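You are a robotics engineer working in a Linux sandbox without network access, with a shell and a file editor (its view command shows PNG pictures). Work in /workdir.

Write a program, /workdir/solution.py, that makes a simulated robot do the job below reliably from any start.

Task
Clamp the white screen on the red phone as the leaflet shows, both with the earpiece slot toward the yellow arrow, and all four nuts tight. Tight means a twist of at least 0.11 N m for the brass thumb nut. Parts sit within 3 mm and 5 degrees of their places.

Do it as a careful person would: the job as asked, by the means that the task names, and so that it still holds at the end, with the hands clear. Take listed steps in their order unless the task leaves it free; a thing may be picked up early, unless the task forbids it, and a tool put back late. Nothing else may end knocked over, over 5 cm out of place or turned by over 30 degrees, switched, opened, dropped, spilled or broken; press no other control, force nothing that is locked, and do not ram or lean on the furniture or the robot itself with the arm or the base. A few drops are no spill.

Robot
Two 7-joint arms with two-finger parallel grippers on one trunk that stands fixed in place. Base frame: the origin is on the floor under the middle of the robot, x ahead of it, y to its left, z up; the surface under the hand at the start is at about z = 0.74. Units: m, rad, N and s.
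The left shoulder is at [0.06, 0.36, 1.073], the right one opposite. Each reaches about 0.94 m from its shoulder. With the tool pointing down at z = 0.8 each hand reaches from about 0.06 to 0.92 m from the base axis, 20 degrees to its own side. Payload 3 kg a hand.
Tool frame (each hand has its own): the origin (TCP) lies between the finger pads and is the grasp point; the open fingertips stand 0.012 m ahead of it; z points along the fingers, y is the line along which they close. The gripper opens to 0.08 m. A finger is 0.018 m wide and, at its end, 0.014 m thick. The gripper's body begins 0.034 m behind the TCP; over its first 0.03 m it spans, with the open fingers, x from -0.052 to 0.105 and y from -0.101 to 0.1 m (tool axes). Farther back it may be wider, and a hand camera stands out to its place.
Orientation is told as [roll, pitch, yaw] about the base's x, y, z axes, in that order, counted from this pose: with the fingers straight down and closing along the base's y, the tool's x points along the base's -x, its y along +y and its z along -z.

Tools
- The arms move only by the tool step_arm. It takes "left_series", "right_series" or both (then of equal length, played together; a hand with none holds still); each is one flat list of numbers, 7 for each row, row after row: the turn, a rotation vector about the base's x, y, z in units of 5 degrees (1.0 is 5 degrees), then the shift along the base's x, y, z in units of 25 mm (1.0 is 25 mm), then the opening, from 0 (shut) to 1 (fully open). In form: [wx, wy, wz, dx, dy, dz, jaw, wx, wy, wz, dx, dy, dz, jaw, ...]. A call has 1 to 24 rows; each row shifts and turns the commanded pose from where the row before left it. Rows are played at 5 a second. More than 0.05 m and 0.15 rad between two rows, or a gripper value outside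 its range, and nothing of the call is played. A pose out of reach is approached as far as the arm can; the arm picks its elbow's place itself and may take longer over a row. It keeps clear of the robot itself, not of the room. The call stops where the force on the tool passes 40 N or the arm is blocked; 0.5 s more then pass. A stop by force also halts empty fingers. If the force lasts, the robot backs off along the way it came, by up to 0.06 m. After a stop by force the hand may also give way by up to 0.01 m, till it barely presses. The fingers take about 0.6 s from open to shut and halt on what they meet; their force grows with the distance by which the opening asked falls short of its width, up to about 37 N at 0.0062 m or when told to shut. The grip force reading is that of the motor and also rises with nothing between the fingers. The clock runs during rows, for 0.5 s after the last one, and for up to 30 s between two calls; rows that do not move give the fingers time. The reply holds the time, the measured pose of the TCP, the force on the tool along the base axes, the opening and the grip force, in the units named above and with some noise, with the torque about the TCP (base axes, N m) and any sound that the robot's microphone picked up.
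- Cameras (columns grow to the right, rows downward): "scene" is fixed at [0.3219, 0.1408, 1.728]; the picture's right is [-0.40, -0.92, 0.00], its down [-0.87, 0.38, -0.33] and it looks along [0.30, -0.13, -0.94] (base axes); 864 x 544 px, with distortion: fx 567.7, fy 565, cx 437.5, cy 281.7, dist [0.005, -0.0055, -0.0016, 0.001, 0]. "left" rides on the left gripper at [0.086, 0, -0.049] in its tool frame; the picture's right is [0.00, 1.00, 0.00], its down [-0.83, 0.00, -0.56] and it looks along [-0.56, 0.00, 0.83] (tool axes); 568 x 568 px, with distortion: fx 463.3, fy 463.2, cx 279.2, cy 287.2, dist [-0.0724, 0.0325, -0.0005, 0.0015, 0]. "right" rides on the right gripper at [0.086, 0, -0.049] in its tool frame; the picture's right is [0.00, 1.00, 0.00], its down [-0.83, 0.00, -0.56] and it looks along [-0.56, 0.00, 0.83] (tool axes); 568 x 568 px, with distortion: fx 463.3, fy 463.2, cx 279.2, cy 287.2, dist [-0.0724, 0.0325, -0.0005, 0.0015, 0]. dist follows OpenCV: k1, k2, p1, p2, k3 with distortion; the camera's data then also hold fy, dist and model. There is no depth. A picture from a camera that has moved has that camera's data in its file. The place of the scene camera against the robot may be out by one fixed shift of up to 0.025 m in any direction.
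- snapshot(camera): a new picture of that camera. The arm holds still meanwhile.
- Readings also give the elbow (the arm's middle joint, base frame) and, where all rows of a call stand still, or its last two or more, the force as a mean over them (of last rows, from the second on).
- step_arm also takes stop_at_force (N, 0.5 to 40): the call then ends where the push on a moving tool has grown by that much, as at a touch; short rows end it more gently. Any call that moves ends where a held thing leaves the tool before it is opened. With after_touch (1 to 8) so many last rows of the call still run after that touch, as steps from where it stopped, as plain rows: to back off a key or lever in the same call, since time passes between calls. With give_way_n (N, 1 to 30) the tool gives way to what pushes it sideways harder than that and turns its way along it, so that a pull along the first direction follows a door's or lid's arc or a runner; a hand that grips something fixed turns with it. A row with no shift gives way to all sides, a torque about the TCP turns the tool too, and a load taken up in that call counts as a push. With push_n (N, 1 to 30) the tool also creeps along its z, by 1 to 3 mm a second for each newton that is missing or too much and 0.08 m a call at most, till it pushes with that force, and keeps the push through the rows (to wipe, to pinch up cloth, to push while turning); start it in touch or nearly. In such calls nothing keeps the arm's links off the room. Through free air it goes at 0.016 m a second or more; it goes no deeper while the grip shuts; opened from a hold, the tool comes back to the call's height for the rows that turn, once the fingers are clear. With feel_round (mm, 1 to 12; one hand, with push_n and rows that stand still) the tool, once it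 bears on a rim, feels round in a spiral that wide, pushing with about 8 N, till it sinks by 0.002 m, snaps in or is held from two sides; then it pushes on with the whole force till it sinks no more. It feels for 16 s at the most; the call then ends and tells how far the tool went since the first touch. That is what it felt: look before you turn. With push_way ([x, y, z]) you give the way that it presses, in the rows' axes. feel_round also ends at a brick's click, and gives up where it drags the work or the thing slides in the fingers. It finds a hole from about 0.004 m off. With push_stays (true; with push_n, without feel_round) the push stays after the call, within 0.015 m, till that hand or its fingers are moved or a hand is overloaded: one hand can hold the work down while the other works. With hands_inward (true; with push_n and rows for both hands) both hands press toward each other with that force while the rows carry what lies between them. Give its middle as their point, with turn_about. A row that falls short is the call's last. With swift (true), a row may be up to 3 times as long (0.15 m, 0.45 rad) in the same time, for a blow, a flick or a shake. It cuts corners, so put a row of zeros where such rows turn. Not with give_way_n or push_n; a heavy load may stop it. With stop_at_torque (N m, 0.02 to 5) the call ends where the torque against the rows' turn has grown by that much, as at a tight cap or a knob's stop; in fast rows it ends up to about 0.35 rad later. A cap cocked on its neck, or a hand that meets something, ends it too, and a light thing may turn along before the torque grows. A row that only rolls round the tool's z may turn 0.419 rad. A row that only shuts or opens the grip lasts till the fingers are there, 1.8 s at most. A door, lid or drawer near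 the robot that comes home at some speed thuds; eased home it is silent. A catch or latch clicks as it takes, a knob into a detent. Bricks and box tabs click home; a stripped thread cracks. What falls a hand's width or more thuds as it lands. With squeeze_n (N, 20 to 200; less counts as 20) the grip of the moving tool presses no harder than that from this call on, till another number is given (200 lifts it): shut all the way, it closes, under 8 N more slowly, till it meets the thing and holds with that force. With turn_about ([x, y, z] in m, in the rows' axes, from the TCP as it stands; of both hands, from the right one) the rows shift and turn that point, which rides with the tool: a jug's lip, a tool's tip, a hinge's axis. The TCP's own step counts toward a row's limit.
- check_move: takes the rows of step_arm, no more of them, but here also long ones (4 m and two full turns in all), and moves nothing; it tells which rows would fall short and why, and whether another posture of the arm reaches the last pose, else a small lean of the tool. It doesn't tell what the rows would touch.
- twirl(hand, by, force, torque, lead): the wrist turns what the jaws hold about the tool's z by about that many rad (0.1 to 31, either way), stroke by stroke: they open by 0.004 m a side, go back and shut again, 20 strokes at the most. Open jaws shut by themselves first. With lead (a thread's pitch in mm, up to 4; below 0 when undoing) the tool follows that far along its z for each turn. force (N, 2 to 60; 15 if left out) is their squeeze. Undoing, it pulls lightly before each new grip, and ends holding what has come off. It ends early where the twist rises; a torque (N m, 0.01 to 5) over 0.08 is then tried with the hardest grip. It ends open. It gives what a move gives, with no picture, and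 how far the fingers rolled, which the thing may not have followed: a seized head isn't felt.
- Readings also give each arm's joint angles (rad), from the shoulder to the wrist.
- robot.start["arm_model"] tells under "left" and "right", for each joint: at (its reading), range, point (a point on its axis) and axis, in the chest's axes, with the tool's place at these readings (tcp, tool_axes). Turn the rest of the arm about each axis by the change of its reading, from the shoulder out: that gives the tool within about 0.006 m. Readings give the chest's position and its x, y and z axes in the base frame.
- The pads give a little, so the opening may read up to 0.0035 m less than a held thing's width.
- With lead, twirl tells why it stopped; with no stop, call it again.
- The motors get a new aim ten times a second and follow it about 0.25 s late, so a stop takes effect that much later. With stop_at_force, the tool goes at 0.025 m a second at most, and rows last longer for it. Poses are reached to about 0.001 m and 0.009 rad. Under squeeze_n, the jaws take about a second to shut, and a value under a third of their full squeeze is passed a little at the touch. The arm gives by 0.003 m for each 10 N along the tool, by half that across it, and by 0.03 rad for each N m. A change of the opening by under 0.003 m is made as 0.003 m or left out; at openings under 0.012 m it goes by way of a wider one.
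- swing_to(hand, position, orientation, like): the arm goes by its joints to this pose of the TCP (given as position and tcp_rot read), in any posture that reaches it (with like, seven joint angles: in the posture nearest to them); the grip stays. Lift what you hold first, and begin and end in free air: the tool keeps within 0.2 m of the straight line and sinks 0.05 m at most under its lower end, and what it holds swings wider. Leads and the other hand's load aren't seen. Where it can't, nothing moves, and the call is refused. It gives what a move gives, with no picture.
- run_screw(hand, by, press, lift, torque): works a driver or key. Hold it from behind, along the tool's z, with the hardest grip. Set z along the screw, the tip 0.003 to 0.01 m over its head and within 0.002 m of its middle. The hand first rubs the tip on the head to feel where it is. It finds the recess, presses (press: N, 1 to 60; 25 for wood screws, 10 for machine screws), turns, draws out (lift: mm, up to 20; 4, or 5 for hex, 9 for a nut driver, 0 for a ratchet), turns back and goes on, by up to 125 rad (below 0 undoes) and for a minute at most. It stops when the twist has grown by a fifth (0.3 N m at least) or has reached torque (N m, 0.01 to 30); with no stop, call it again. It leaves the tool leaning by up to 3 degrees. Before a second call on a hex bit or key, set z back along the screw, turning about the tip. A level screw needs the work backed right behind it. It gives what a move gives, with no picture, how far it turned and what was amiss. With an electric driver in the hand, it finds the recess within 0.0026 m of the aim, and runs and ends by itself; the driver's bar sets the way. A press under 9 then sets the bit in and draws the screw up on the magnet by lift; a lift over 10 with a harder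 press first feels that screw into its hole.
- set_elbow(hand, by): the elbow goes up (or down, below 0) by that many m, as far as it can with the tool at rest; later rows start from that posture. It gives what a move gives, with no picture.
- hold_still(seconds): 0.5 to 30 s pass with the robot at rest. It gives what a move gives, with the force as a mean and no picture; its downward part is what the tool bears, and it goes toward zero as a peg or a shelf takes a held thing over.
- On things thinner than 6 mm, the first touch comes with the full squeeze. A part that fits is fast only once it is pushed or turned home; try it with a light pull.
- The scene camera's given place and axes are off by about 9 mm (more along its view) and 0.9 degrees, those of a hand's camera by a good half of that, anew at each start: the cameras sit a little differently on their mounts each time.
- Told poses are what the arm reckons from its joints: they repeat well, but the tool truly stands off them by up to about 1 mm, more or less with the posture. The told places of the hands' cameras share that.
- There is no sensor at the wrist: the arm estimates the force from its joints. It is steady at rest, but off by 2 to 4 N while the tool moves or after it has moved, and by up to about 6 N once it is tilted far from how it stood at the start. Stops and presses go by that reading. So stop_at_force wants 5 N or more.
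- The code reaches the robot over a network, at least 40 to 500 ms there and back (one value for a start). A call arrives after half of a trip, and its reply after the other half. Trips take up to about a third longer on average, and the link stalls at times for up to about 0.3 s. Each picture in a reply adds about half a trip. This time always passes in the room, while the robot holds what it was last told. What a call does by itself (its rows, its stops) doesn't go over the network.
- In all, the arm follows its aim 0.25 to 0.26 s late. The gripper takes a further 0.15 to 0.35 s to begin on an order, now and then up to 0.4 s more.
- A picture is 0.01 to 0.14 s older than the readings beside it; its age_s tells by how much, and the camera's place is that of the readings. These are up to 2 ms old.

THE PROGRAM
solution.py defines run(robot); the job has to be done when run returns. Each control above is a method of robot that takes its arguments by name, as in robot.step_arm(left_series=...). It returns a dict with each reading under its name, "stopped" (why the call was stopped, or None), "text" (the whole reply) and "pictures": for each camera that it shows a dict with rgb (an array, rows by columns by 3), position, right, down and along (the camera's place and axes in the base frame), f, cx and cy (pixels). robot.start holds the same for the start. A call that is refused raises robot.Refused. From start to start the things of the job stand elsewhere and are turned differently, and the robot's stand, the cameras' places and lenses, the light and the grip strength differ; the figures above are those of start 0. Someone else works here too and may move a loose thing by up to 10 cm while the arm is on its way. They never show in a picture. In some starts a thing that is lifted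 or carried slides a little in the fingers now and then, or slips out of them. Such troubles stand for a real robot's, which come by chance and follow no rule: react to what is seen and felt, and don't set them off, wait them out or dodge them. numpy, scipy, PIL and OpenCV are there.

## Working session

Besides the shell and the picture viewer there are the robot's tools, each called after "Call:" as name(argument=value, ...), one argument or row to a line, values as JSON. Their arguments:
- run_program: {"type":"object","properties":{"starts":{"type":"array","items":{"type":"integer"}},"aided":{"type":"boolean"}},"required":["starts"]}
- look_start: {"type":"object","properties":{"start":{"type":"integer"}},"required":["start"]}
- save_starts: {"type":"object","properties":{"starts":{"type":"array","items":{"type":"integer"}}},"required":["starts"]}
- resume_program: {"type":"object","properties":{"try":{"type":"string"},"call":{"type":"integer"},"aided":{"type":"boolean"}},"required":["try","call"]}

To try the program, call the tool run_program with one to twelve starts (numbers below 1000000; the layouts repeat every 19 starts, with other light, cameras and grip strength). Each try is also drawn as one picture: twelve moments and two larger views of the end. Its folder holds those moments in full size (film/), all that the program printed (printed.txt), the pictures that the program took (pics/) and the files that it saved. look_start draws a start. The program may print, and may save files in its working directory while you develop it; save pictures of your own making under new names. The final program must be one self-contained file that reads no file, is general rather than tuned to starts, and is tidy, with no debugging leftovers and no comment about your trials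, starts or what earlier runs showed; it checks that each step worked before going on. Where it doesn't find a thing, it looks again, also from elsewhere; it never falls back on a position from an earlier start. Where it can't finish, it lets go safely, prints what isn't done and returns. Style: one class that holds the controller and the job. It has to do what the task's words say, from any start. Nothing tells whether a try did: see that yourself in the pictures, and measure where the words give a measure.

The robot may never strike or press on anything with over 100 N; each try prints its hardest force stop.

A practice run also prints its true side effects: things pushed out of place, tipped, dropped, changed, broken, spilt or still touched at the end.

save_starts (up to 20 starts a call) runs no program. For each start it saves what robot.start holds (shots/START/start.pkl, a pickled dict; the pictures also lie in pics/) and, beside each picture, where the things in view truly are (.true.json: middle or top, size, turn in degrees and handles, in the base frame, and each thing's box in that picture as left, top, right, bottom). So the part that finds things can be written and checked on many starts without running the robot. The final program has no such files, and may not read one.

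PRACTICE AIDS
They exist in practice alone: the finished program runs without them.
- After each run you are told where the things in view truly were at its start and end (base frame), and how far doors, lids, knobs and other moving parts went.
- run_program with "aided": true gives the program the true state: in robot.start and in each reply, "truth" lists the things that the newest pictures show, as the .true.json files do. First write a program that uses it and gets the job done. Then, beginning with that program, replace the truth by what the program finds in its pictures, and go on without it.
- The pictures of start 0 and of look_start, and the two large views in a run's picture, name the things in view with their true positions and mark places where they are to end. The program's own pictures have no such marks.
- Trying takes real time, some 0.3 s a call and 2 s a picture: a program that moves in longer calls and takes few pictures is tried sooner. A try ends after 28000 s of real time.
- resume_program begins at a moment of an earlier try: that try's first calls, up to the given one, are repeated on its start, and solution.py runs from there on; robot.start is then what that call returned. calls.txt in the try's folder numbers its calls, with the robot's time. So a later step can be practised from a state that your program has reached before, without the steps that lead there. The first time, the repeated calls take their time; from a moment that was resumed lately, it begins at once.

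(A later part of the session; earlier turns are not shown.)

```bash
cd /workdir/dev/src; cat a_head* a2_shapes* b_motion*
```

```text
"""Clamp the white screen on the red phone, as the leaflet shows.

The layers go into the clamp in the leaflet's order, the two bars go over the
studs, and the four thumb nuts are run down and then tightened crosswise.
Every place comes from the cameras. Poses are 4 x 4 matrices in the base frame;
a box is a pose with its half sizes. The clamp's own frame has x along its
length, y away from the robot and z up from the top of the work board.
"""
from functools import partial
from itertools import product
from types import SimpleNamespace

import cv2
import numpy as np
from scipy.spatial.transform import Rotation

# The robot. SIDE is the sign of each arm's y.
SIDE = {"left": 1, "right": -1}
SHOULDER = np.array([0.06, 0.36, 1.073])
ARM_LENGTH, WRIST_BACK, WRIST_ASIDE = 0.7194, 0.207, 0.088
WRIST_MIDDLE, WRIST_RANGE = 0.785, 2.5
TIP, FULL_GAP = 0.012, 0.08
UP = np.array([0.0, 0.0, 1.0])
DOWN = np.diag([-1.0, 1.0, -1.0, 1.0])
# Gripper body, its plug, the camera and the flange: x, y and z limits in the tool frame.
HAND = [(-0.030, 0.030, -0.103, 0.103, -0.100, -0.032),
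        (-0.054, 0.000, -0.022, 0.022, -0.100, -0.033),
        (0.000, 0.106, -0.022, 0.022, -0.120, -0.033),
        (-0.052, 0.052, -0.052, 0.052, -0.250, -0.100)]

# The parts: x along the length (toward the earpiece), z up.
LAYERS = ("green pad", "phone", "screen", "orange pad", "plate")
SIZE = {"green pad": (0.124, 0.058, 0.005), "phone": (0.124, 0.058, 0.008),
        "screen": (0.121, 0.055, 0.003), "orange pad": (0.124, 0.058, 0.005),
        "plate": (0.124, 0.058, 0.008), "bar": (0.104, 0.016, 0.009),
        "nut": (0.0236, 0.0236, 0.015), "clamp": (0.180, 0.112, 0.014)}
GENTLE = ("green pad", "phone", "screen", "orange pad")
COUNT = {**dict.fromkeys(LAYERS, 1), "bar": 2, "nut": 4}
COLLAR_RADIUS, COLLAR_HEIGHT = 0.007, 0.004
# Rectangles printed on a part's top: from x, to x, half width.
MARKINGS = {"phone": [(-0.0369, 0.0195, 0.0206), (0.0246, 0.0467, 0.0207), (0.0493, 0.0546, 0.008),
                      (-0.0571, 0.0571, 0.0245)],
            "screen": [(-0.0453, 0.0445, 0.0243)]}
# How a thing looks against the grey bench: nested rectangles, each given by its inset and
# its colour as (brightness, red over green, green over blue), in logarithms.
LOOKS = {"clamp": [(0, 0, (0.0, -0.3, -0.4))],
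         "green pad": [(0, 0, (0.0, -0.6, 0.45))],
         "orange pad": [(0, 0, (0.0, 0.6, 0.85))],
         "phone": [(0, 0, (0.0, 0.6, 0.2)), (0.003, 0.003, (0.45, 0.1, 0.25)),
                   (0.018, 0.008, (-0.1, -0.1, 0.1))],
         "screen": [(0, 0, (0.45, 0, 0)), (0.0155, 0.0035, (-0.8, 0, 0))],
         "plate": [(0, 0, (0.35, 0, 0))],
         "bar": [(0, 0, (-0.55, 0, 0))],
         "nut": [(0, 0, (0.0, 0.2, 0.9))]}
# What tells a thing's front end: its place along x, and the colour that it has more of.
FRONT_MARK = {"clamp": (0.079, (0, 1, 1)), "phone": (0.052, (-1, 0, 0)), "screen": (0.0525, (-1, 0, 0))}
TO_TINTS = np.array([[1 / 3, 1, 0], [1 / 3, -1, 1], [1 / 3, 0, -1]], "f4")

# The fixture, in the clamp's frame.
TABLE_HEIGHT, BOARD_THICKNESS = 0.74, 0.006
BOARD = (-0.34, 0.34, -0.17, 0.35, -0.1, 0.0)
TABLE = (-2.0, 2.0, -2.0, 2.0, -0.1, -BOARD_THICKNESS)
NEXT_STATION = (0.44, 0.9, -0.15, 0.5, -0.1, 0.09)
RIB_ASIDE, RIB_HEIGHT = 0.04, 0.008
STUDS = [(-0.036, -0.042), (0.036, 0.042), (0.036, -0.042), (-0.036, 0.042)]
SHOULDER_TOP, STUD_TOP, GUIDE_TOP = 0.042, 0.062, 0.038
STACK_TOP = SIZE["clamp"][2] + sum(SIZE[kind][2] for kind in LAYERS)
LEAFLET_FOOT, LEAFLET_HALF_WIDTH, LEAFLET_SLANT, LEAFLET_LEAN = 0.1525, 0.21, 0.282, 0.35

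# The thread: a nut set on its stud sinks to THREAD_START, then runs down by LEAD mm a turn.
THREAD_START, LEAD, NUT_HOLD = 0.057, 1.0, 0.009
# Twists in N m: that of a nut that bears, and those that make it tight, with a margin over the 0.11 asked.
SNUG, TIGHT = 0.06, (0.2, 0.17, 0.15)

# The share of an outline that pictures must bear out.
SURE, LIKELY = 0.48, 0.33
ATTEMPTS = 14


def pose(position=(0, 0, 0), turn=(0, 0, 0)):
    """Poses from positions and rotation vectors (one or many)."""
    position, turn = np.broadcast_arrays(np.array(position, float), np.array(turn, float))
    out = np.zeros(position.shape[:-1] + (4, 4))
    out[..., :3, :3] = Rotation.from_rotvec(turn.copy()).as_matrix()
    out[..., :3, 3] = position
    out[..., 3, 3] = 1
    return out


def heading(yaw, pitch=0.0, roll=0.0):
    """Tool orientations, counted from fingers down and closing along y."""
    angles = np.stack(np.broadcast_arrays(roll, pitch, yaw), -1)
    return pose(turn=Rotation.from_euler("xyz", angles).as_rotvec()) @ DOWN


def shifted(poses, by):
    out = poses.copy()
    out[..., :3, 3] += by
    return out


def carried(frame, points):
    """Points of a frame, in the frame's parent."""
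    return np.asarray(points) @ frame[:3, :3].T + frame[:3, 3]


def turn_of(poses):
    return Rotation.from_matrix(poses[..., :3, :3]).as_rotvec()


def yaw_of(place):
    return np.arctan2(place[1, 0], place[0, 0])


def length(vectors):
    return np.linalg.norm(vectors, axis=-1)


def unit(vectors):
    return vectors / np.maximum(length(vectors), 1e-9)[..., None]


def dot(a, b):
    return np.sum(a * b, -1)


def angle_between(a, b):
    return np.arccos(np.clip(dot(unit(a), unit(b)), -1, 1))


def swing(a, b):
    """The shortest rotation vector that takes direction a to direction b."""
    return unit(np.cross(a, b)) * angle_between(a, b)[..., None]


def wrapped(angle):
    return (angle + np.pi) % (2 * np.pi) - np.pi


def block(limits, frame=np.eye(4)):
    """A box from its x, y and z limits in a frame."""
    low, high = np.reshape(limits, (3, 2)).T
    return frame @ pose((low + high) / 2), (high - low) / 2


def separation(pose_a, half_a, pose_b, half_b):
    """Gaps between pairs of boxes along their best separating axis; below 0 they overlap."""
    r = pose_a[:, :3, :3].transpose(0, 2, 1) @ pose_b[:, :3, :3]
    t = np.einsum("nji,nj->ni", pose_a[:, :3, :3], pose_b[:, :3, 3] - pose_a[:, :3, 3])
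    q = np.abs(r)
    faces_a = np.abs(t) - half_a - np.einsum("nij,nj->ni", q, half_b)
    faces_b = np.abs(np.einsum("ni,nij->nj", t, r)) - half_b - np.einsum("ni,nij->nj", half_a, q)
    i, j = [1, 2, 0], [2, 0, 1]
    edges = (np.abs(t[:, j, None] * r[:, i] - t[:, i, None] * r[:, j])
             - half_a[:, i, None] * q[:, j] - half_a[:, j, None] * q[:, i]
             - half_b[:, None, i] * q[:, :, j] - half_b[:, None, j] * q[:, :, i])
    edges = np.where(q < 0.999, edges / np.sqrt(np.maximum(1 - r * r, 1e-3)), -1.0)
    return np.max([faces_a.max(1), faces_b.max(1), edges.max((1, 2))], 0)


def room(poses, half, boxes, enough=0.03):
    """The least gap between a box at each of the poses and the other boxes."""
    others, halves = np.array([b[0] for b in boxes]), np.array([b[1] for b in boxes])
    half = np.broadcast_to(half, (len(poses), 3))
    extent = np.einsum("nij,nj->ni", np.abs(poses[:, :3, :3]), half)
    extents = np.einsum("nij,nj->ni", np.abs(others[:, :3, :3]), halves)
    apart = np.abs(poses[:, None, :3, 3] - others[:, :3, 3]) - extent[:, None] - extents
    a, b = np.nonzero(apart.max(2) < enough)
    out = np.full(len(poses), enough)
    np.minimum.at(out, a, separation(poses[a], half[a], others[b], halves[b]))
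    return out


def blocked(origin, points, boxes):
    """Whether a box lies on each line from the origin to the points."""
    ways = points - origin
    directions = unit(ways)
    hit = np.zeros(len(points), bool)
    for frame, half in boxes:
        middle = frame[:3, 3] - origin
        near = np.flatnonzero(middle @ middle - (directions @ middle) ** 2 < half @ half)
        start, way = -middle @ frame[:3, :3], ways[near] @ frame[:3, :3] + 1e-12
        one, two = (-half - start) / way, (half - start) / way
        enter, leave = np.minimum(one, two).max(1), np.maximum(one, two).min(1)
        hit[near] |= (enter < leave) & (enter < 1) & (leave > 0)
    return hit


def stress_of(kind):
    """How much each tint counts in telling a thing: brightness little, where colour will do."""
    return np.array([1 if any(tint[0] for *_, tint in LOOKS[kind]) else 0.2, 1, 1], "f4")


def template(kind, x, y, border):
    """A thing's tints, less their mean, at points of its top's plane, and which points lie on it or its border."""
    half = np.array(SIZE[kind]) / 2
    u, v = (np.hypot(x, y),) * 2 if kind == "nut" else (np.abs(x), np.abs(y))
    window = ((u < half[0] + border) & (v < half[1] + border)).astype("f4")
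    pattern = np.zeros(x.shape + (3,), "f4")
    for inset_x, inset_y, tint in LOOKS[kind]:
        pattern[(u < half[0] - inset_x) & (v < half[1] - inset_y)] = tint * stress_of(kind)
    return (pattern - pattern[window > 0].mean(0)) * window[..., None], window


def outline(kind):
    """Points on a thing's edges, each with its tangent and the normals of its two faces."""
    rows = []
    half = np.array(SIZE[kind]) / 2

    def line(a, b, one=UP, two=UP, spacing=0.005):
        a, b = np.array(a, float), np.array(b, float)
        count = max(int(length(b - a) / spacing), 2)
        rows.extend((a + (b - a) * (i + 0.5) / count, unit(b - a), one, two) for i in range(count))

    def polygon(corners, z):
        for a, b in zip(corners, corners[1:] + corners[:1]):
            line((*a, z), (*b, z), spacing=0.004)

    def ring(centre, radius, face, count, wall=True):
        for angle in np.arange(count) * 2 * np.pi / count:
            out = np.array([np.cos(angle), np.sin(angle), 0])
            rows.append((centre + radius * out, np.cross(UP, out), face * UP, out if wall else face * UP))

    def wall(centre, radius, heights):
        for angle, z in product(np.arange(24) * np.pi / 12, heights):
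            one, out, two = (np.array([np.cos(a), np.sin(a), 0]) for a in angle + np.array([-1, 0, 1]) * np.pi / 24)
            rows.append((centre + radius * out + z * UP, UP, one, two))

    if kind == "nut":
        waist = COLLAR_HEIGHT - half[2]
        ring(half[2] * UP, half[0], 1, 24)
        ring(waist * UP, half[0], -1, 24)
        wall(0 * UP, half[0], np.linspace(waist + 0.002, half[2] - 0.002, 3))
        ring(-half[2] * UP, COLLAR_RADIUS, -1, 16)
        wall(0 * UP, COLLAR_RADIUS, (waist - 0.002,))
        for face in (1, -1):
            ring(face * half[2] * UP, 0.0032, face, 12, wall=False)
        return np.array(rows)

    middle = half[2] * UP if kind == "clamp" else 0 * UP
    rounded = 0.001 if kind == "bar" else 0.008
    axes = np.eye(3)
    for run, one, two in ((0, 1, 2), (1, 0, 2), (2, 0, 1))[:3 if kind == "bar" else 2]:
        for a, b in product((-1, 1), repeat=2):
            centre = middle + a * half[one] * axes[one] + b * half[two] * axes[two]
            way = (half[run] - rounded) * axes[run]
            line(centre - way, centre + way, a * axes[one], b * axes[two], 0.007 if run == 0 else 0.002)
    if kind == "bar":
        for x, face in product((-0.042, 0.042), (1, -1)):
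            ring(np.array([x, 0, face * half[2]]), 0.004, face, 16, wall=False)
    if kind == "clamp":
        for x, y in STUDS:
            ring(np.array([x, y, SHOULDER_TOP]), 0.0065, 1, 16, wall=False)
    for x0, x1, y in MARKINGS.get(kind, ()):
        polygon([(x0, -y), (x1, -y), (x1, y), (x0, y)], half[2])
    return np.array(rows)


class ScreenClampJob:
    """The controller and the job."""

    def __init__(self, robot):
        self.robot = robot
        self.state = robot.start
        self.hand = None
        self.aim = {hand: self.tool(hand) for hand in SIDE}
        self.gap = dict.fromkeys(SIDE, FULL_GAP)
        self.mount = {hand: np.linalg.inv(self.tool(hand))
                      @ self.told_place(robot.start["pictures"][hand]) for hand in SIDE}
        self.lens = {camera: np.eye(4) for camera in (*SIDE, "scene")}
        self.outlines = {kind: outline(kind) for kind in LOOKS}
        self.clamp = None
        self.clamp_for = {}
        self.arrow = np.zeros(3)
        self.leaflet = pose((0, LEAFLET_FOOT, 0))
        self.parts = []
        self.rests = []
        self.held = None
        self.dropped = None
        self.chance = np.random.default_rng(0)

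    # ---------------------------------------------------------------- the room

    def floor(self):
        return [block(BOARD, self.clamp), block(TABLE, self.clamp)]

    @staticmethod
    def floor_height(points):
        """The height of the bare bench under points of the clamp's frame."""
        x, y = points[..., 0], points[..., 1]
        return np.where((x > BOARD[0]) & (x < BOARD[1]) & (y > BOARD[2]) & (y < BOARD[3]), 0, -BOARD_THICKNESS)

    def leaflet_boxes(self):
        foot = self.clamp @ self.leaflet
        wide = LEAFLET_HALF_WIDTH + 0.004
        span = 2 * LEAFLET_SLANT * np.sin(LEAFLET_LEAN)
        return [block((-wide, wide, -0.002, 0.05, 0, LEAFLET_SLANT + 0.005),
                      foot @ pose(turn=(-LEAFLET_LEAN, 0, 0))),
                block((-wide, wide, -0.05, 0.002, 0, LEAFLET_SLANT + 0.005),
                      foot @ pose((0, span, 0), (LEAFLET_LEAN, 0, 0)))]

    def clamp_boxes(self):
        limits = [(-0.09, 0.09, -0.056, 0.056, 0, SIZE["clamp"][2])]
        for x, y in STUDS:
            limits.append((x - 0.0065, x + 0.0065, y - 0.0065, y + 0.0065, 0, SHOULDER_TOP))
            limits.append((x - 0.003, x + 0.003, y - 0.003, y + 0.003, 0, STUD_TOP))
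            for xs, ys in (((0.0626, 0.0676), (0.0203, 0.0296)), ((0.0533, 0.0626), (0.0296, 0.0346))):
                limits.append((*np.sort(np.sign(x) * np.array(xs)),
                               *np.sort(np.sign(y) * np.array(ys)), 0, GUIDE_TOP))
        return [block(limit, self.clamp) for limit in limits]

    def part_box(self, part, margin=0.0):
        """A part's box; the poses of parts are kept in the clamp's frame."""
        return self.clamp @ part.pose, np.array(SIZE[part.kind]) / 2 + margin

    def others(self, but):
        return [part for part in self.parts if part is not but and part is not self.held and part.pose is not None]

    def screens(self, part, above=-0.0005):
        """What hides a part from a camera, or must not be taken for it; other parts count that far above their tops."""
        kind = part and part.kind
        return self.leaflet_boxes() + self.clamp_boxes() + [
            self.part_box(other, (0.004, 0.004, 0.004 if other.kind == kind else above)) for other in self.others(part)]

    def obstacles(self, but=None):
        ribs = [block((x - 0.004, x + 0.004, -0.026, 0.026, 0, RIB_HEIGHT), self.clamp @ rest)
                for rest in self.rests for x in (-RIB_ASIDE, RIB_ASIDE)]
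        return (self.floor() + self.leaflet_boxes() + self.clamp_boxes() + ribs
                + [self.part_box(part) for part in self.others(but)] + [block(NEXT_STATION, self.clamp)])

    # ----------------------------------------------------------------- the arms

    def tool(self, hand=None):
        """The measured pose of a hand's tool."""
        hand = hand or self.hand
        roll, pitch, yaw = self.state[hand + "_tcp_rot"]
        return shifted(heading(yaw, pitch, roll), self.state[hand + "_position"])

    def reading(self, name):
        return np.array(self.state[f"{self.hand}_{name}"])

    @staticmethod
    def posture(hand, tools):
        """For tool poses: the wrist's place, the reach to spare, the yaw, the lean and the last joint."""
        shoulder = SHOULDER * (1, SIDE[hand], 1)
        axis = tools[..., :3, 2]
        flange = tools[..., :3, 3] - WRIST_BACK * axis - shoulder
        wrist = flange - WRIST_ASIDE * unit(flange - axis * dot(flange, axis)[..., None])
        lean = swing(-UP, axis)
        upright = pose(turn=-lean) @ tools @ DOWN
        middle = np.arctan2(flange[..., 1], flange[..., 0]) - SIDE[hand] * WRIST_MIDDLE
        twist = wrapped(np.arctan2(upright[..., 1, 0], upright[..., 0, 0]) - middle)
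        return SimpleNamespace(wrist=wrist + shoulder, spare=ARM_LENGTH - length(wrist),
                               yaw=middle + twist, lean=lean, twist=twist)

    def reaches(self, hand, tools, spare=0.002):
        arm = self.posture(hand, tools)
        return (arm.spare > spare) & (np.abs(arm.twist) < WRIST_RANGE)

    @staticmethod
    def fingers(tools, gap):
        """The boxes of the two finger tips and then of the two finger roots."""
        return [(tools @ pose(np.multiply.outer(side * (gap + thick) / 2, (0, 1, 0)) + (0, 0, (back + front) / 2)),
                 np.array([wide, thick, front - back]) / 2)
                for wide, thick, back, front in ((0.018, 0.014, -0.008, TIP), (0.022, 0.026, -0.034, -0.008))
                for side in (-1, 1)]

    def hand_room(self, hand, tools, gap, boxes):
        """The least gap to the boxes at each tool pose: that of the finger tips and that of the rest."""
        solids = self.fingers(tools, gap) + [(tools @ frame, half) for frame, half in map(block, HAND)]
        solids.append((pose(self.posture(hand, tools).wrist), np.full(3, 0.06)))
        gaps = [room(frames, half, boxes) for frames, half in solids]
        return np.min(gaps[:2], 0), np.min(gaps[2:], 0)

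    def between(self, hand, start, end, step):
        """Tool poses from start to end, turning the way that the wrist can."""
        one, two = self.posture(hand, start), self.posture(hand, end)
        turn = abs(two.yaw - one.yaw) + length(two.lean - one.lean)
        count = int(max(length(end[:3, 3] - start[:3, 3]) / step, turn / 0.13)) + 1
        share = np.arange(1, count + 1)[:, None] / count
        place = start[:3, 3] + share * (end[:3, 3] - start[:3, 3])
        return (pose(place, one.lean + share * (two.lean - one.lean))
                @ heading(one.yaw + share[:, 0] * (two.yaw - one.yaw)))

    def along(self, hand, corners, step):
        return np.concatenate([self.between(hand, a, b, step) for a, b in zip(corners, corners[1:])])

    def play(self, tools, **options):
        """Send the working hand through the poses; returns why it stopped, or None."""
        hand = self.hand
        for first in range(0, len(tools), 24):
            after = tools[first:first + 24]
            before = np.concatenate([self.aim[hand][None], after[:-1]])
            rows = np.column_stack([turn_of(after @ np.linalg.inv(before)) / np.radians(5),
                                    (after[:, :3, 3] - before[:, :3, 3]) / 0.025,
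                                    np.full(len(after), self.gap[hand] / FULL_GAP)])
            self.state = self.robot.step_arm(**{hand + "_series": rows.ravel().tolist()}, **options)
            self.aim[hand] = after[-1]
            if self.state["stopped"] or self.miss(after[-1]) > 0.0025:
                self.aim[hand] = self.tool()
            if self.held and ("left the tool" in (self.state["stopped"] or "") or self.reading("finger_gap") < 0.004):
                self.lose_held()
            if self.state["stopped"]:
                return self.state["stopped"]
        return None

    def lose_held(self):
        """The held part has slipped out: it is to be looked for under the hand."""
        part, self.held = self.held, None
        place = np.linalg.inv(self.clamp) @ self.tool() @ part.hold
        part.pose, part.measured = pose((*place[:2, 3], 0.02), yaw_of(place) * UP), False
        self.dropped = part
        raise RuntimeError(f"the {part.kind} slipped out")

    def miss(self, goal):
        """How far the tool is from a pose, with its turn counted at 5 cm."""
        tool = self.tool()
        return max(length(tool[:3, 3] - goal[:3, 3]), 0.05 * length(turn_of(tool @ np.linalg.inv(goal))))

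    def move(self, *corners, step=0.035, **options):
        return self.play(self.along(self.hand, [self.aim[self.hand], *corners], step), **options)

    def free_move(self, *corners, step=0.035):
        """A move that must meet nothing."""
        for _ in range(3):
            stopped = self.move(*corners, step=step)
            if stopped:
                raise RuntimeError(f"the {self.hand} arm stopped: {stopped}")
            if self.miss(corners[-1]) < 0.0025:
                return
            corners = corners[-1:]
        raise RuntimeError(f"the {self.hand} arm fell short")

    def settle(self, goal):
        """Work the last fraction of a millimetre off."""
        for _ in range(4):
            if self.miss(goal) < 0.0004:
                return
            tool, aim = self.tool(), self.aim[self.hand]
            aim = pose(aim[:3, 3] + 0.6 * (goal[:3, 3] - tool[:3, 3]),
                       0.6 * turn_of(goal @ np.linalg.inv(tool))) @ pose(turn=turn_of(aim))
            self.play(np.array([aim, aim]))
            self.aim[self.hand] = goal

    def set_gap(self, gap, **options):
        self.gap[self.hand] = min(gap, FULL_GAP)
        return self.play(np.array([self.aim[self.hand]] * 2), **options)

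    def travel(self, goal):
        """Go up, across and on to the goal, by the lowest way that is clear."""
        hand, start, boxes = self.hand, self.aim[self.hand], self.obstacles()
        best = None
        for height, back in product((0.04, 0.06, 0.09, 0.11, 0.14, 0.2)[0 if self.held else 2:], (0.0, 0.06, 0.14)):
            lifts = [self.clamp[2, 3] + height - end[2, 3] for end in (start, goal)]
            ends = [shifted(start, UP * max(lifts[0], 0)), shifted(goal, UP * (lifts[1] if self.held else max(lifts[1], 0)))]
            pulled = [shifted(end, -back * self.clamp[:3, 1]) for end in ends] if back else []
            corners = [ends[0], *pulled, ends[1]]
            tools = self.along(hand, corners, 0.02)
            clear = np.min(self.hand_room(hand, tools, self.reading("finger_gap") if self.held else self.gap[hand], boxes))
            if self.held:
                clear = min(clear, room(tools @ self.held.hold, np.array(SIZE[self.held.kind]) / 2, boxes).min())
            if self.posture(hand, tools).spare.min() < -0.003:
                clear -= 0.02
            if best is None or clear > best[0]:
                best = clear, corners
            if clear > 0.008:
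                break
        self.free_move(*best[1], goal)

    def carry(self, goal):
        """Bring the held part over the clamp: low along the bench, then up, and in from the nearest open side."""
        x, y, _ = carried(np.linalg.inv(self.clamp), (goal @ self.held.hold)[:3, 3])
        reach = 0.1 + SIZE[self.held.kind][0 if self.held.kind in LAYERS else 1] / 2
        ways = [(reach - x, 0, 0), (-reach - x, 0, 0), (0, -0.09 - y, 0)][:3 if self.held.kind == "nut" else 2]
        gates = np.array([shifted(goal, self.clamp[:3, :3] @ way) for way in ways])
        cost = self.strain(self.hand, gates, self.reading("finger_gap"), self.obstacles())
        cost = np.where(np.isfinite(cost), length(gates[:, :2, 3] - self.tool()[:2, 3]), np.inf)
        if np.isfinite(cost.min()):
            self.travel(gates[np.argmin(cost)])
            self.free_move(goal)
        else:
            self.travel(goal)

    def park(self, hand):
        """Take a hand out of the way of the other one and of the scene camera."""
        self.hand = hand
        home = shifted(heading(0.0), (0.42, 0.6 * SIDE[hand], 1.02))
        if self.clamp is None:
            self.free_move(home)
        else:
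            self.travel(shifted(heading(0.0), (0.5, 0.3 * SIDE[hand], 0.95)))
            self.free_move(home)
        self.hand = None

    def use(self, hand):
        if self.hand != hand:
            if self.hand:
                self.park(self.hand)
            self.hand = hand
            self.clamp = self.clamp_for.get(hand, self.clamp)
```

```bash
cd /workdir/dev/src; cat c_view* d_fit* e_spot*
```

```text
    # -------------------------------------------------------------- the cameras

    @staticmethod
    def told_place(shot):
        axes = np.array([shot["right"], shot["down"], shot["along"]]).T
        return pose(shot["position"], Rotation.from_matrix(axes).as_rotvec())

    def picture(self, camera=None):
        camera = camera or self.hand
        shot = self.robot.snapshot(camera=camera)["pictures"][camera]
        view = SimpleNamespace(camera=camera, shot=shot, told=self.told_place(shot), fingers=[],
                               image=np.log(cv2.GaussianBlur(shot["rgb"].astype("f4"), (0, 0), 0.9) + 25))
        if camera in SIDE:
            view.tool = view.told @ np.linalg.inv(self.mount[camera])
            view.fingers = self.fingers(view.tool, self.state[camera + "_finger_gap"])
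        return view

    def eye(self, view):
        """Where a picture was truly taken from."""
        return view.told @ self.lens[view.camera]

    def viewpoint(self, hand, target, distance, earlier=(), but=None):
        """A clear tool pose from which the camera sees the target, unlike the earlier ones."""
        yaw, pitch = np.array(list(product(np.arange(24) * np.pi / 12, (-0.4, -0.15, 0.1, 0.3)))).T
        tools = heading(yaw, pitch)
        tools = shifted(tools, target - tools[:, :3, :3] @ carried(self.mount[hand], (0, 0, distance)))
        eyes = (tools @ self.mount[hand])[:, :3, 3]
        boxes = self.obstacles(but)
        good = self.reaches(hand, tools, 0.02) & (tools[:, 2, 3] > self.clamp[2, 3] + 0.075)
        good &= np.min(self.hand_room(hand, tools, FULL_GAP, boxes), 0) > 0.015
        arm, now = self.posture(hand, tools), self.posture(hand, self.aim[hand])
        cost = 0.15 * np.abs(arm.yaw - now.yaw) + np.abs(pitch - 0.15) + 0.1 * np.abs(arm.twist)
        for offset in ((0.015, 0, 0), (-0.015, 0, 0), (0, 0.015, 0), (0, -0.015, 0)):
            cost += 0.5 * blocked(target + offset + 0.008 * UP, eyes, boxes[2:])
        for view in earlier:
            cost += 4 * np.maximum(0.45 - angle_between(eyes - target, view.told[:3, 3] - target), 0)
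        return tools[np.argmin(np.where(good, cost, np.inf))] if good.any() else None

    def pixels(self, view, points):
        eye, shot = self.eye(view), view.shot
        local = (points - eye[:3, 3]) @ eye[:3, :3]
        x, y = np.moveaxis(np.clip(local[..., :2] / np.maximum(local[..., 2:], 1e-3), -1.5, 1.5), -1, 0)
        k1, k2, p1, p2, k3 = shot.get("dist", np.zeros(5))
        r = x * x + y * y
        gain = 1 + r * (k1 + r * (k2 + r * k3))
        u = shot["f"] * (x * gain + 2 * p1 * x * y + p2 * (r + 2 * x * x)) + shot["cx"]
        v = shot.get("fy", shot["f"]) * (y * gain + p1 * (r + 2 * y * y) + 2 * p2 * x * y) + shot["cy"]
        return u.astype("f4"), v.astype("f4")

    def colours(self, view, points):
        """The picture's log colours at a grid of points; nan outside the picture."""
        return cv2.remap(view.image, *self.pixels(view, points), cv2.INTER_LINEAR, borderValue=(np.nan,) * 3)

    def edges(self, view, kind, place, reach, boxes):
        """For each visible edge point of a thing: how far off the picture shows an edge."""
        eye = self.eye(view)[:3, 3]
        model = self.outlines[kind]
        local = carried(np.linalg.inv(place), eye)
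        sight = unit(local - model[:, 0])
        one, two = dot(sight, model[:, 2]), dot(sight, model[:, 3])
        bend = dot(model[:, 2], model[:, 3])
        crease = (np.minimum(one, two) > 0) & (bend < 0.999)
        keep = (np.maximum(one, two) > 0.02) & ~(crease & (bend > 0.5))
        if kind == "nut":
            waist = COLLAR_HEIGHT - SIZE["nut"][2] / 2
            passes = model[:, 0] + sight * ((waist - model[:, 0, 2]) / np.maximum(sight[:, 2], 1e-3))[:, None]
            keep &= (model[:, 0, 2] > waist - 1e-4) | (length(passes[:, :2]) > SIZE["nut"][0] / 2 + 0.0005)
        points, tangents = carried(place, model[keep, 0]), model[keep, 1] @ place[:3, :3].T
        across = unit(np.cross(points - eye, tangents))
        pixel = length(points - eye) / view.shot["f"]
        span = int(reach / np.median(pixel)) + 3
        steps = np.arange(-span, span + 1)
        profile = self.colours(view, points[:, None] + (steps * pixel[:, None])[..., None] * across[:, None])
        slope = length(profile[:, 2:] - profile[:, :-2])
        seen = np.isfinite(slope[:, span - 3:span + 2]).all(1) & ~blocked(eye, points, view.fingers + boxes)
        slope = np.nan_to_num(slope)
        before, here, after = slope[:, :-2], slope[:, 1:-1], slope[:, 2:]
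        clear = (here >= before) * (here > after) * np.maximum(here - 0.02, 0) / (here + 0.08)
        best = np.argmax(clear * np.exp(-0.5 * (steps[2:-2] / (0.7 * span)) ** 2), 1)
        at = np.arange(len(best)), best
        fine = 0.5 * (after[at] - before[at]) / np.maximum(2 * here[at] - before[at] - after[at], 1e-6)
        return SimpleNamespace(points=points, across=across, pixel=pixel, clear=clear[at],
                               offset=steps[2:-2][best] + np.clip(fine, -0.5, 0.5),
                               weight=np.where(crease[keep], 0.4, 1.0) * seen)

    def fit(self, kind, guess, views, leeway, reaches, boxes, lens_leeway=(1e-7,) * 6):
        """Draw a thing's outline onto the edges in the views; returns its pose and how well it fits.

        The leeway says how far it may turn about, and shift along, its own axes.
        With a lens leeway, the place of the views' camera is corrected as well.
        """
        place, camera = guess, views[0].camera
        stiffness = 1 / np.array([*leeway, *lens_leeway]) ** 2
        for reach in reaches:
            found = [self.edges(view, kind, place, reach, boxes) for view in views]
            slopes = np.vstack([
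                np.hstack([sign * np.hstack([np.cross(f.points - frame[:3, 3], f.across) @ frame[:3, :3],
                                             f.across @ frame[:3, :3]])
                           for sign, frame in ((1, place), (-1, self.eye(view)))]) / f.pixel[:, None]
                for f, view in zip(found, views)])
            offset = np.concatenate([f.offset for f in found])
            weight = np.concatenate([f.weight * f.clear for f in found])
            scale = max(0.3 * reach / np.median(found[0].pixel), 0.7)
            gone = np.linalg.inv(guess) @ place
            lens = self.lens[camera] if max(lens_leeway) > 1e-6 else np.eye(4)
            pull = stiffness * np.concatenate([turn_of(gone), gone[:3, 3], turn_of(lens), lens[:3, 3]])
            step = np.zeros(12)
            for widen in (3, 2, 1, 1):
                trust = weight / (1 + ((offset - slopes @ step) / (widen * scale)) ** 2) / (2 * scale) ** 2
                step = np.linalg.solve(slopes.T @ (slopes * trust[:, None]) + np.diag(stiffness),
                                       slopes.T @ (trust * offset) - pull)
            place = place @ pose(step[3:6], step[:3])
            self.lens[camera] = self.lens[camera] @ pose(step[9:], step[6:9])
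        return place, self.support(kind, place, views, boxes)

    def support(self, kind, place, views, boxes):
        """The share of a thing's outline that the views bear out."""
        found = [self.edges(view, kind, place, 0.0006, boxes) for view in views]
        borne = sum(np.sum(f.weight * f.clear * np.exp(-0.5 * (f.offset / (0.8 + 0.0003 / f.pixel)) ** 2))
                    for f in found)
        return borne / (sum(f.weight.sum() for f in found) + 10)

    def spot(self, view, kind, centre, half, boxes, count=1):
        """Search a level patch for a kind of thing; returns the best (score, pose) pairs."""
        cell = 0.002
        xs, ys = (np.arange(-h, h, cell) for h in half)
        grid = centre + np.stack([*np.meshgrid(xs, ys), np.zeros((len(ys), len(xs)))], -1)
        tints = self.colours(view, grid) @ TO_TINTS
        hidden = blocked(self.eye(view)[:3, 3], grid.reshape(-1, 3), view.fingers + boxes)
        valid = np.isfinite(tints).all(2) & ~hidden.reshape(grid.shape[:2])
        if valid.sum() < 100:
            return []
        tints = np.where(valid[..., None], tints - np.median(tints[valid], 0), 0).astype("f4") * stress_of(kind)
        if kind == "bar":
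            filled = np.where(valid, tints[..., 0], -2).astype("f4")
            tints[..., 0] = -cv2.morphologyEx(filled, cv2.MORPH_BLACKHAT, np.ones((17, 17))) * valid
        size, border = np.array(SIZE[kind][:2]) / 2, 0.025 if kind == "clamp" else 0.009
        extent = int(length(size + border) / cell) + 1
        x, y = np.meshgrid(*[np.arange(-extent, extent + 1) * cell] * 2)
        best, yaws = np.zeros(valid.shape), np.zeros(valid.shape)
        for yaw in np.arange(1 if kind == "nut" else 24) * np.pi / 24:
            pattern, window = template(kind, x * np.cos(yaw) + y * np.sin(yaw), y * np.cos(yaw) - x * np.sin(yaw), border)
            match = sum(cv2.filter2D(tints[..., c], -1, pattern[..., c]) for c in range(3))
            energy = (cv2.filter2D(dot(tints, tints), -1, window)
                      - np.sum(cv2.filter2D(tints, -1, window) ** 2, 2) / window.sum())
            power = np.sum(pattern ** 2)
            score = valid * match / np.sqrt(power * (np.maximum(energy, 0) + 0.04 * power))
            yaws[score > best] = yaw
            best = np.maximum(best, score)
        found = []
        for _ in range(count):
            at = np.unravel_index(np.argmax(best), best.shape)
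            place = pose(grid[at], yaws[at] * UP)
            found.append((best[at], place))
            local = np.abs(carried(np.linalg.inv(place), grid)[..., :2])
            best = best * np.any(local > size + (0.8 * size[0], 0.006), -1)
        return found

    def home_in(self, kind, hit, views):
        """From a hit in the first view: the pose, at any height and lean, whose colours all views match best."""
        half = np.array(SIZE[kind][:2]) / 2 + 0.008
        x, y = (self.chance.uniform(-1, 1, (400, 2)) * half).T
        pattern, window = template(kind, x, y, 0.008)
        pattern, points = pattern[window > 0], np.stack([x, y, 0 * x])[:, window > 0]
        power = np.mean(pattern ** 2)
        lean = {"nut": (0, 0, 0), "bar": (0, 0.25, 0.12)}.get(kind, (0.25, 0.2, 0.15))
        spread = np.diag(np.array([0.005, 0.005, 0.005, *lean]) ** 2)
        sight = unit(hit[:3, 3] - self.eye(views[0])[:3, 3])
        spread[:3, :3] += 0.02 ** 2 * np.outer(sight, sight)
        mean = np.zeros(6)
        for count in (1500,) * 3 + (500,) * 9:
            steps = self.chance.multivariate_normal(mean, spread, count)
            places = shifted(hit @ pose(turn=steps[:, 3:]), steps[:, :3])
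            grid = (places[:, :3, :3] @ points + places[:, :3, 3:]).transpose(0, 2, 1)
            score = 0
            for view in views:
                tints = self.colours(view, grid) @ TO_TINTS * stress_of(kind)
                tints = np.nan_to_num(tints - np.nan_to_num(tints).sum(1, keepdims=True)
                                      / (np.isfinite(tints).sum(1, keepdims=True) + 1e-6))
                score += np.mean(tints * pattern, (1, 2)) / np.sqrt(power * (np.mean(tints ** 2, (1, 2)) + 0.04 * power))
            best = steps[np.argsort(-score)[:40]]
            mean, spread = best.mean(0), 0.8 * np.cov(best.T) + 0.25 * spread
        return shifted(hit @ pose(turn=mean[3:]), mean[:3]) @ pose(-0.4 * SIZE[kind][2] * UP)

    def front_forward(self, kind, place, views):
        """The pose, turned end for end if the views show the thing's front at its back."""
        if kind not in FRONT_MARK:
            return place
        x, tint = FRONT_MARK[kind]
        top = SIZE[kind][2] * (1 if kind == "clamp" else 0.5)
        patch = list(product((-0.002, -0.001, 0, 0.001, 0.002), (-0.004, -0.002, 0, 0.002, 0.004)))
        points = carried(place, [[(end * x + dx, dy, top) for dx, dy in patch] for end in (1, -1)])
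        marks = np.array([self.colours(view, points) @ TO_TINTS @ tint for view in views])
        marks = np.sort(marks)[..., -len(patch) // 3:].mean(2)
        return place if np.nansum(marks[:, 0] - marks[:, 1]) >= 0 else place @ pose(turn=np.pi * UP)
```

```bash
cd /workdir/dev/src; cat f_measure*
```

```text
    # ----------------------------------------------------------- finding things

    @staticmethod
    def stances(kind, place):
        """The ways that a kind of part may lie near a level pose."""
        if kind == "nut":
            leaning = [pose(turn=way * UP) @ pose(turn=(0, tilt, 0))
                       for tilt in (0.7, np.pi / 2, np.pi - 0.7) for way in np.arange(10) * np.pi / 5]
            return [place @ turn for turn in (np.eye(4), pose(turn=(0, np.pi, 0)), *leaning)]
        if kind == "bar":
            return [place @ pose((0, aside, 0), turn) for aside in (0, -0.004, 0.004, -0.008, 0.008)
                    for turn in ((0, 0, 0), (np.pi / 2, 0, 0), (0.4, 0, 0), (-0.4, 0, 0), (0, 0.2, 0), (0, -0.2, 0))]
        return [place @ pose(turn=end * UP) @ pose(turn=turn) for end in (0, np.pi)[:1 + (kind in FRONT_MARK)]
                for turn in ((0, 0, 0), (0.3, 0, 0), (-0.3, 0, 0), (0, 0.2, 0), (0, -0.2, 0))]

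    def identify(self, kind, guesses, views, boxes):
        """The best fit of a lying part to two views, from several first guesses."""
        leeway = (0.15, 0.15, 0.1, 0.006, 0.006, 0.006)

        def fitted(guess, reaches):
            place, support = self.fit(kind, guess, views, leeway, reaches, boxes)
            points = carried(np.linalg.inv(self.clamp) @ place, self.outlines[kind][:, 0])
            sunk = np.max(self.floor_height(points) - points[:, 2])
            return place, support - 30 * np.clip(sunk - 0.003, 0, 0.005)

        schedules = [(0.003, 0.002, 0.001), (0.006, 0.004, 0.003, 0.002, 0.001)][:1 if kind == "nut" else 2]
        fits = sorted((fitted(*start) for start in product(guesses, schedules)), key=lambda fit: -fit[1])
        place, support = max((fitted(place, (0.002, 0.001, 0.001)) for place, _ in fits[:3]), key=lambda fit: fit[1])
        return self.front_forward(kind, place, views), support

    def tidy(self, kind, place):
        """A fitted pose in the clamp's frame, right side up, and level where it lies on a level surface."""
        place = np.linalg.inv(self.clamp) @ place
        if kind == "nut":
            axis = place[:3, 2]
            place = (pose(place[:3, 3], np.arctan2(axis[1], axis[0]) * UP)
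                     @ pose(turn=(0, angle_between(axis, UP), 0)))
        elif place[2, 2] < 0:
            place = place @ pose(turn=(np.pi, 0, 0))
        if place[2, 2] > 0.9 and np.all(np.abs(place[2, :2]) * SIZE[kind][:2] < 0.0025):
            floor = self.floor_height(place[:3, 3])
            for level in (floor, floor + RIB_HEIGHT)[:1 + (kind in LAYERS)]:
                if abs(place[2, 3] - SIZE[kind][2] / 2 - level) < 0.0028:
                    return pose((*place[:2, 3], level + SIZE[kind][2] / 2), yaw_of(place) * UP)
        return place

    def locate(self, part, views):
        """Where the views show a part near its last place: its pose and how well it fits."""
        kind, boxes, last = part.kind, self.screens(part), self.clamp @ part.pose
        best = self.identify(kind, [last], views, boxes)
        if best[1] > SURE + 0.1 and part.measured:
            return best
        floor = self.clamp[2, 3] + (0.006 if kind == "bar" else 0.011)
        for height in (floor, floor + 0.022, floor + 0.044):
            near, tried = np.array([*last[:2, 3], height]), []
            found = [(*hit, pair) for pair in (views, views[::-1])
                     for hit in self.spot(pair[0], kind, near, (0.14, 0.14), self.screens(part, 0.004), 2)]
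            for score, place, pair in sorted(found, key=lambda hit: -hit[0]):
                if score > 0.3 and all(length(place[:3, 3] - other) > 0.006 for other in tried):
                    tried.append(place[:3, 3])
                    fit = self.identify(kind, self.stances(kind, shifted(place, -0.003 * UP)), views, boxes)
                    if fit[1] < SURE + 0.1:
                        guesses = self.stances(kind, self.home_in(kind, place, pair))
                        fit = max(fit, self.identify(kind, guesses, views, boxes), key=lambda fit: fit[1])
                    if fit[1] - length(fit[0][:3, 3] - last[:3, 3]) > best[1] - length(best[0][:3, 3] - last[:3, 3]):
                        best = fit
            if best[1] > SURE:
                break
        return best

    def glance(self, target, distance, earlier=(), but=None):
        """A picture of the target with the working hand's camera, or with the other's if it is too far."""
        for hand in sorted(SIDE, key=lambda hand: (hand != self.hand, -SIDE[hand] * target[1])):
            goal = self.viewpoint(hand, target, distance, earlier, but)
            if goal is not None:
                self.use(hand)
                self.gap[hand] = FULL_GAP
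                self.travel(goal)
                return self.picture()
        return None

    def look(self, part):
        """Measure a part from two sides; False if it isn't near its last place."""
        views = []
        for distance in (0.22, 0.19, 0.27, 0.22, 0.19):
            target = (self.clamp @ part.pose)[:3, 3]
            view = self.glance(target, distance, views, part)
            if view is None:
                continue
            views.append(view)
            if len(views) > 1:
                place, support = self.locate(part, views[-2:])
                if support > LIKELY:
                    part.pose = self.tidy(part.kind, place)
                part.measured = support > SURE - 0.03 * (len(views) - 2) and length(place[:3, 3] - target) < 0.035
                if part.measured:
                    return True
                if len(views) > 2 and support < LIKELY:
                    break
        return False

    def candidates(self, view, kind, centre, half, but=None):
        """Likely places of a kind of part in one wide view, the best first, in the clamp's frame."""
        boxes, found = self.screens(but, 0.004), []
        centre = np.array([*centre[:2], self.clamp[2, 3] + (0.006 if kind == "bar" else 0.011)])
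        for score, place in self.spot(view, kind, centre, half, boxes, COUNT[kind] + 3):
            place, support = self.fit(kind, shifted(place, -0.002 * UP), [view], (1e-4, 1e-4, 0.1, 0.01, 0.01, 0.002),
                                      (0.005, 0.004, 0.003, 0.002), boxes)
            place = self.front_forward(kind, place, [view])
            if score > 0.3 and support > (0.35 if kind == "bar" else 0.2):
                found.append((score * support, np.linalg.inv(self.clamp) @ place))
        return [place for _, place in sorted(found, key=lambda hit: -hit[0])]

    def overview(self):
        if self.hand:
            self.park(self.hand)
        return self.picture("scene")

    def search(self, part):
        """Look for a part all over the bench: from above, then with the hands' cameras."""
        part.pose = None
        stops = [None] + [carried(self.clamp, (x, y, 0)) for y in (0.05, -0.2) for x in (0.25, 0.0, -0.25)]
        for stop in stops:
            view = self.overview() if stop is None else self.glance(stop, 0.36)
            if view is None:
                continue
            centre, half = (carried(self.clamp, (0, -0.06, 0)), (0.33, 0.44)) if stop is None else (stop, (0.2, 0.2))
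            for place in self.candidates(view, part.kind, centre, half, part)[:2]:
                part.pose, part.measured = place, False
                if self.look(part):
                    return
                part.pose = None
        raise LookupError(f"the {part.kind} is not to be found")

    def clamp_in(self, view, centre, half):
        """The clamp's pose as one view shows it, or None."""
        fits = []
        for _, place in self.spot(view, "clamp", centre, half, [], 3):
            place = place @ pose(-SIZE["clamp"][2] * UP, np.pi * (place[:3, 1] @ place[:3, 3] < 0) * UP)
            sight = unit(place[:3, 3] - self.eye(view)[:3, 3])
            fits += [self.fit("clamp", shifted(place, depth * sight), [view], (1e-4, 1e-4, 0.1, 0.01, 0.01, 0.01),
                              (0.008, 0.006, 0.004, 0.003, 0.002, 0.002), []) for depth in (-0.014, 0, 0.014)]
        place, support = max(fits, key=lambda fit: fit[1], default=(None, 0))
        return place if support > LIKELY else None

    def find_clamp(self, scene):
        """A first place for the clamp: from the scene camera, else from above with the hands' cameras."""
        level = TABLE_HEIGHT + BOARD_THICKNESS
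        middle = np.array([0.68, 0.0, level + SIZE["clamp"][2]])
        place = self.clamp_in(scene, middle, (0.3, 0.45))
        for y in (0.1, -0.1, 0.3, -0.3):
            if place is None:
                self.use("left" if y > 0 else "right")
                self.free_move(shifted(heading(0.0), (0.55, y, 1.05)))
                place = self.clamp_in(self.picture(), middle, (0.3, 0.45))
        if place is None:
            raise LookupError("the clamp is not to be found")
        self.clamp = pose((*place[:2, 3], level), turn_of(place))

    def feel_height(self):
        """Touch the bed of the empty clamp, if the hand gets there; returns the close views taken on the way."""
        tools = shifted(heading(yaw_of(self.clamp) + np.arange(4) * np.pi / 2),
                        carried(self.clamp, (0, 0, SIZE["clamp"][2] + TIP + 0.0004)))
        cost = self.strain(self.hand, tools, 0.02, self.obstacles(), -0.002)
        if np.isinf(cost.min()):
            return []
        tool, self.gap[self.hand] = tools[np.argmin(cost)], 0.02
        self.travel(shifted(tool, 0.035 * UP))
        view = self.picture()
        self.lower(tool, 0.015, 0.004)
        self.rise(0.004)
        height = self.lower(tool, 0.015)
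        if self.state["stopped"]:
            self.clamp = shifted(self.clamp, height * UP)
        self.rise()
        return [view]

    def fit_clamp(self, views):
        """Correct the clamp's place and the hand camera's together; False if the views don't bear them out."""
        self.lens[self.hand] = np.eye(4)
        fitted, support = self.fit("clamp", self.clamp, views, (1e-5, 1e-5, 0.05, 0.01, 0.01, 1e-6),
                                   (0.014, 0.012, 0.009, 0.006, 0.004, 0.003, 0.002, 0.001, 0.001), [],
                                   (0.02, 0.02, 0.02, 0.008, 0.008, 0.008))
        if support > SURE:
            self.clamp = self.clamp_for[self.hand] = pose(fitted[:3, 3], yaw_of(fitted) * UP)
            self.arrow = turn_of(np.linalg.inv(fitted) @ self.front_forward("clamp", fitted, views))
        return support > SURE

    def calibrate(self, hand):
        """Look at the clamp from all round: that gives its place for this arm and the camera's on the hand."""
        self.use(hand)
        views, place = [], None
        for distance in (0.27, 0.22, 0.22, 0.22, 0.22, 0.3, 0.25, 0.2):
            goal = self.viewpoint(hand, carried(self.clamp, (0, 0, 0.02)), distance, views)
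            if goal is None:
                continue
            self.travel(goal)
            views.append(self.picture())
            if place is None:
                place = self.clamp_in(views[-1], carried(self.clamp, (0, 0, SIZE["clamp"][2])), (0.16, 0.16))
                self.clamp = self.clamp if place is None else pose((*place[:2, 3], self.clamp[2, 3]), turn_of(place))
            if len(views) >= 5 and self.fit_clamp(views) and self.fit_clamp(views + self.feel_height()):
                return
        raise LookupError(f"the {hand} camera gets no good view of the clamp")

    def survey(self):
        """Find the clamp, correct all three cameras on it, and note roughly where the parts lie."""
        for hand in SIDE:
            self.park(hand)
        scene = self.picture("scene")
        self.find_clamp(scene)
        for hand in sorted(SIDE, key=lambda hand: -SIDE[hand] * self.clamp[1, 3]):
            self.calibrate(hand)
        place = self.clamp_in(scene, carried(self.clamp, (0, 0, SIZE["clamp"][2])), (0.16, 0.16))
        if place is not None:
            eye = self.eye(scene)
            self.lens["scene"] = np.linalg.inv(eye) @ self.clamp @ np.linalg.inv(place) @ eye
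        for kind in ("green pad", "orange pad", "screen", "phone", "plate", "bar", "nut"):
            places = self.candidates(scene, kind, carried(self.clamp, (0, -0.05, 0)), (0.29, 0.42))
            for place in (places + [None] * COUNT[kind])[:COUNT[kind]]:
                self.parts.append(SimpleNamespace(kind=kind, pose=place, hold=None, measured=False, seat=None))
        for part in self.parts:
            if part.pose is None:
                self.search(part)
            if part.kind in LAYERS:
                self.rests.append(pose((*part.pose[:2, 3], 0), yaw_of(part.pose) * UP))
```

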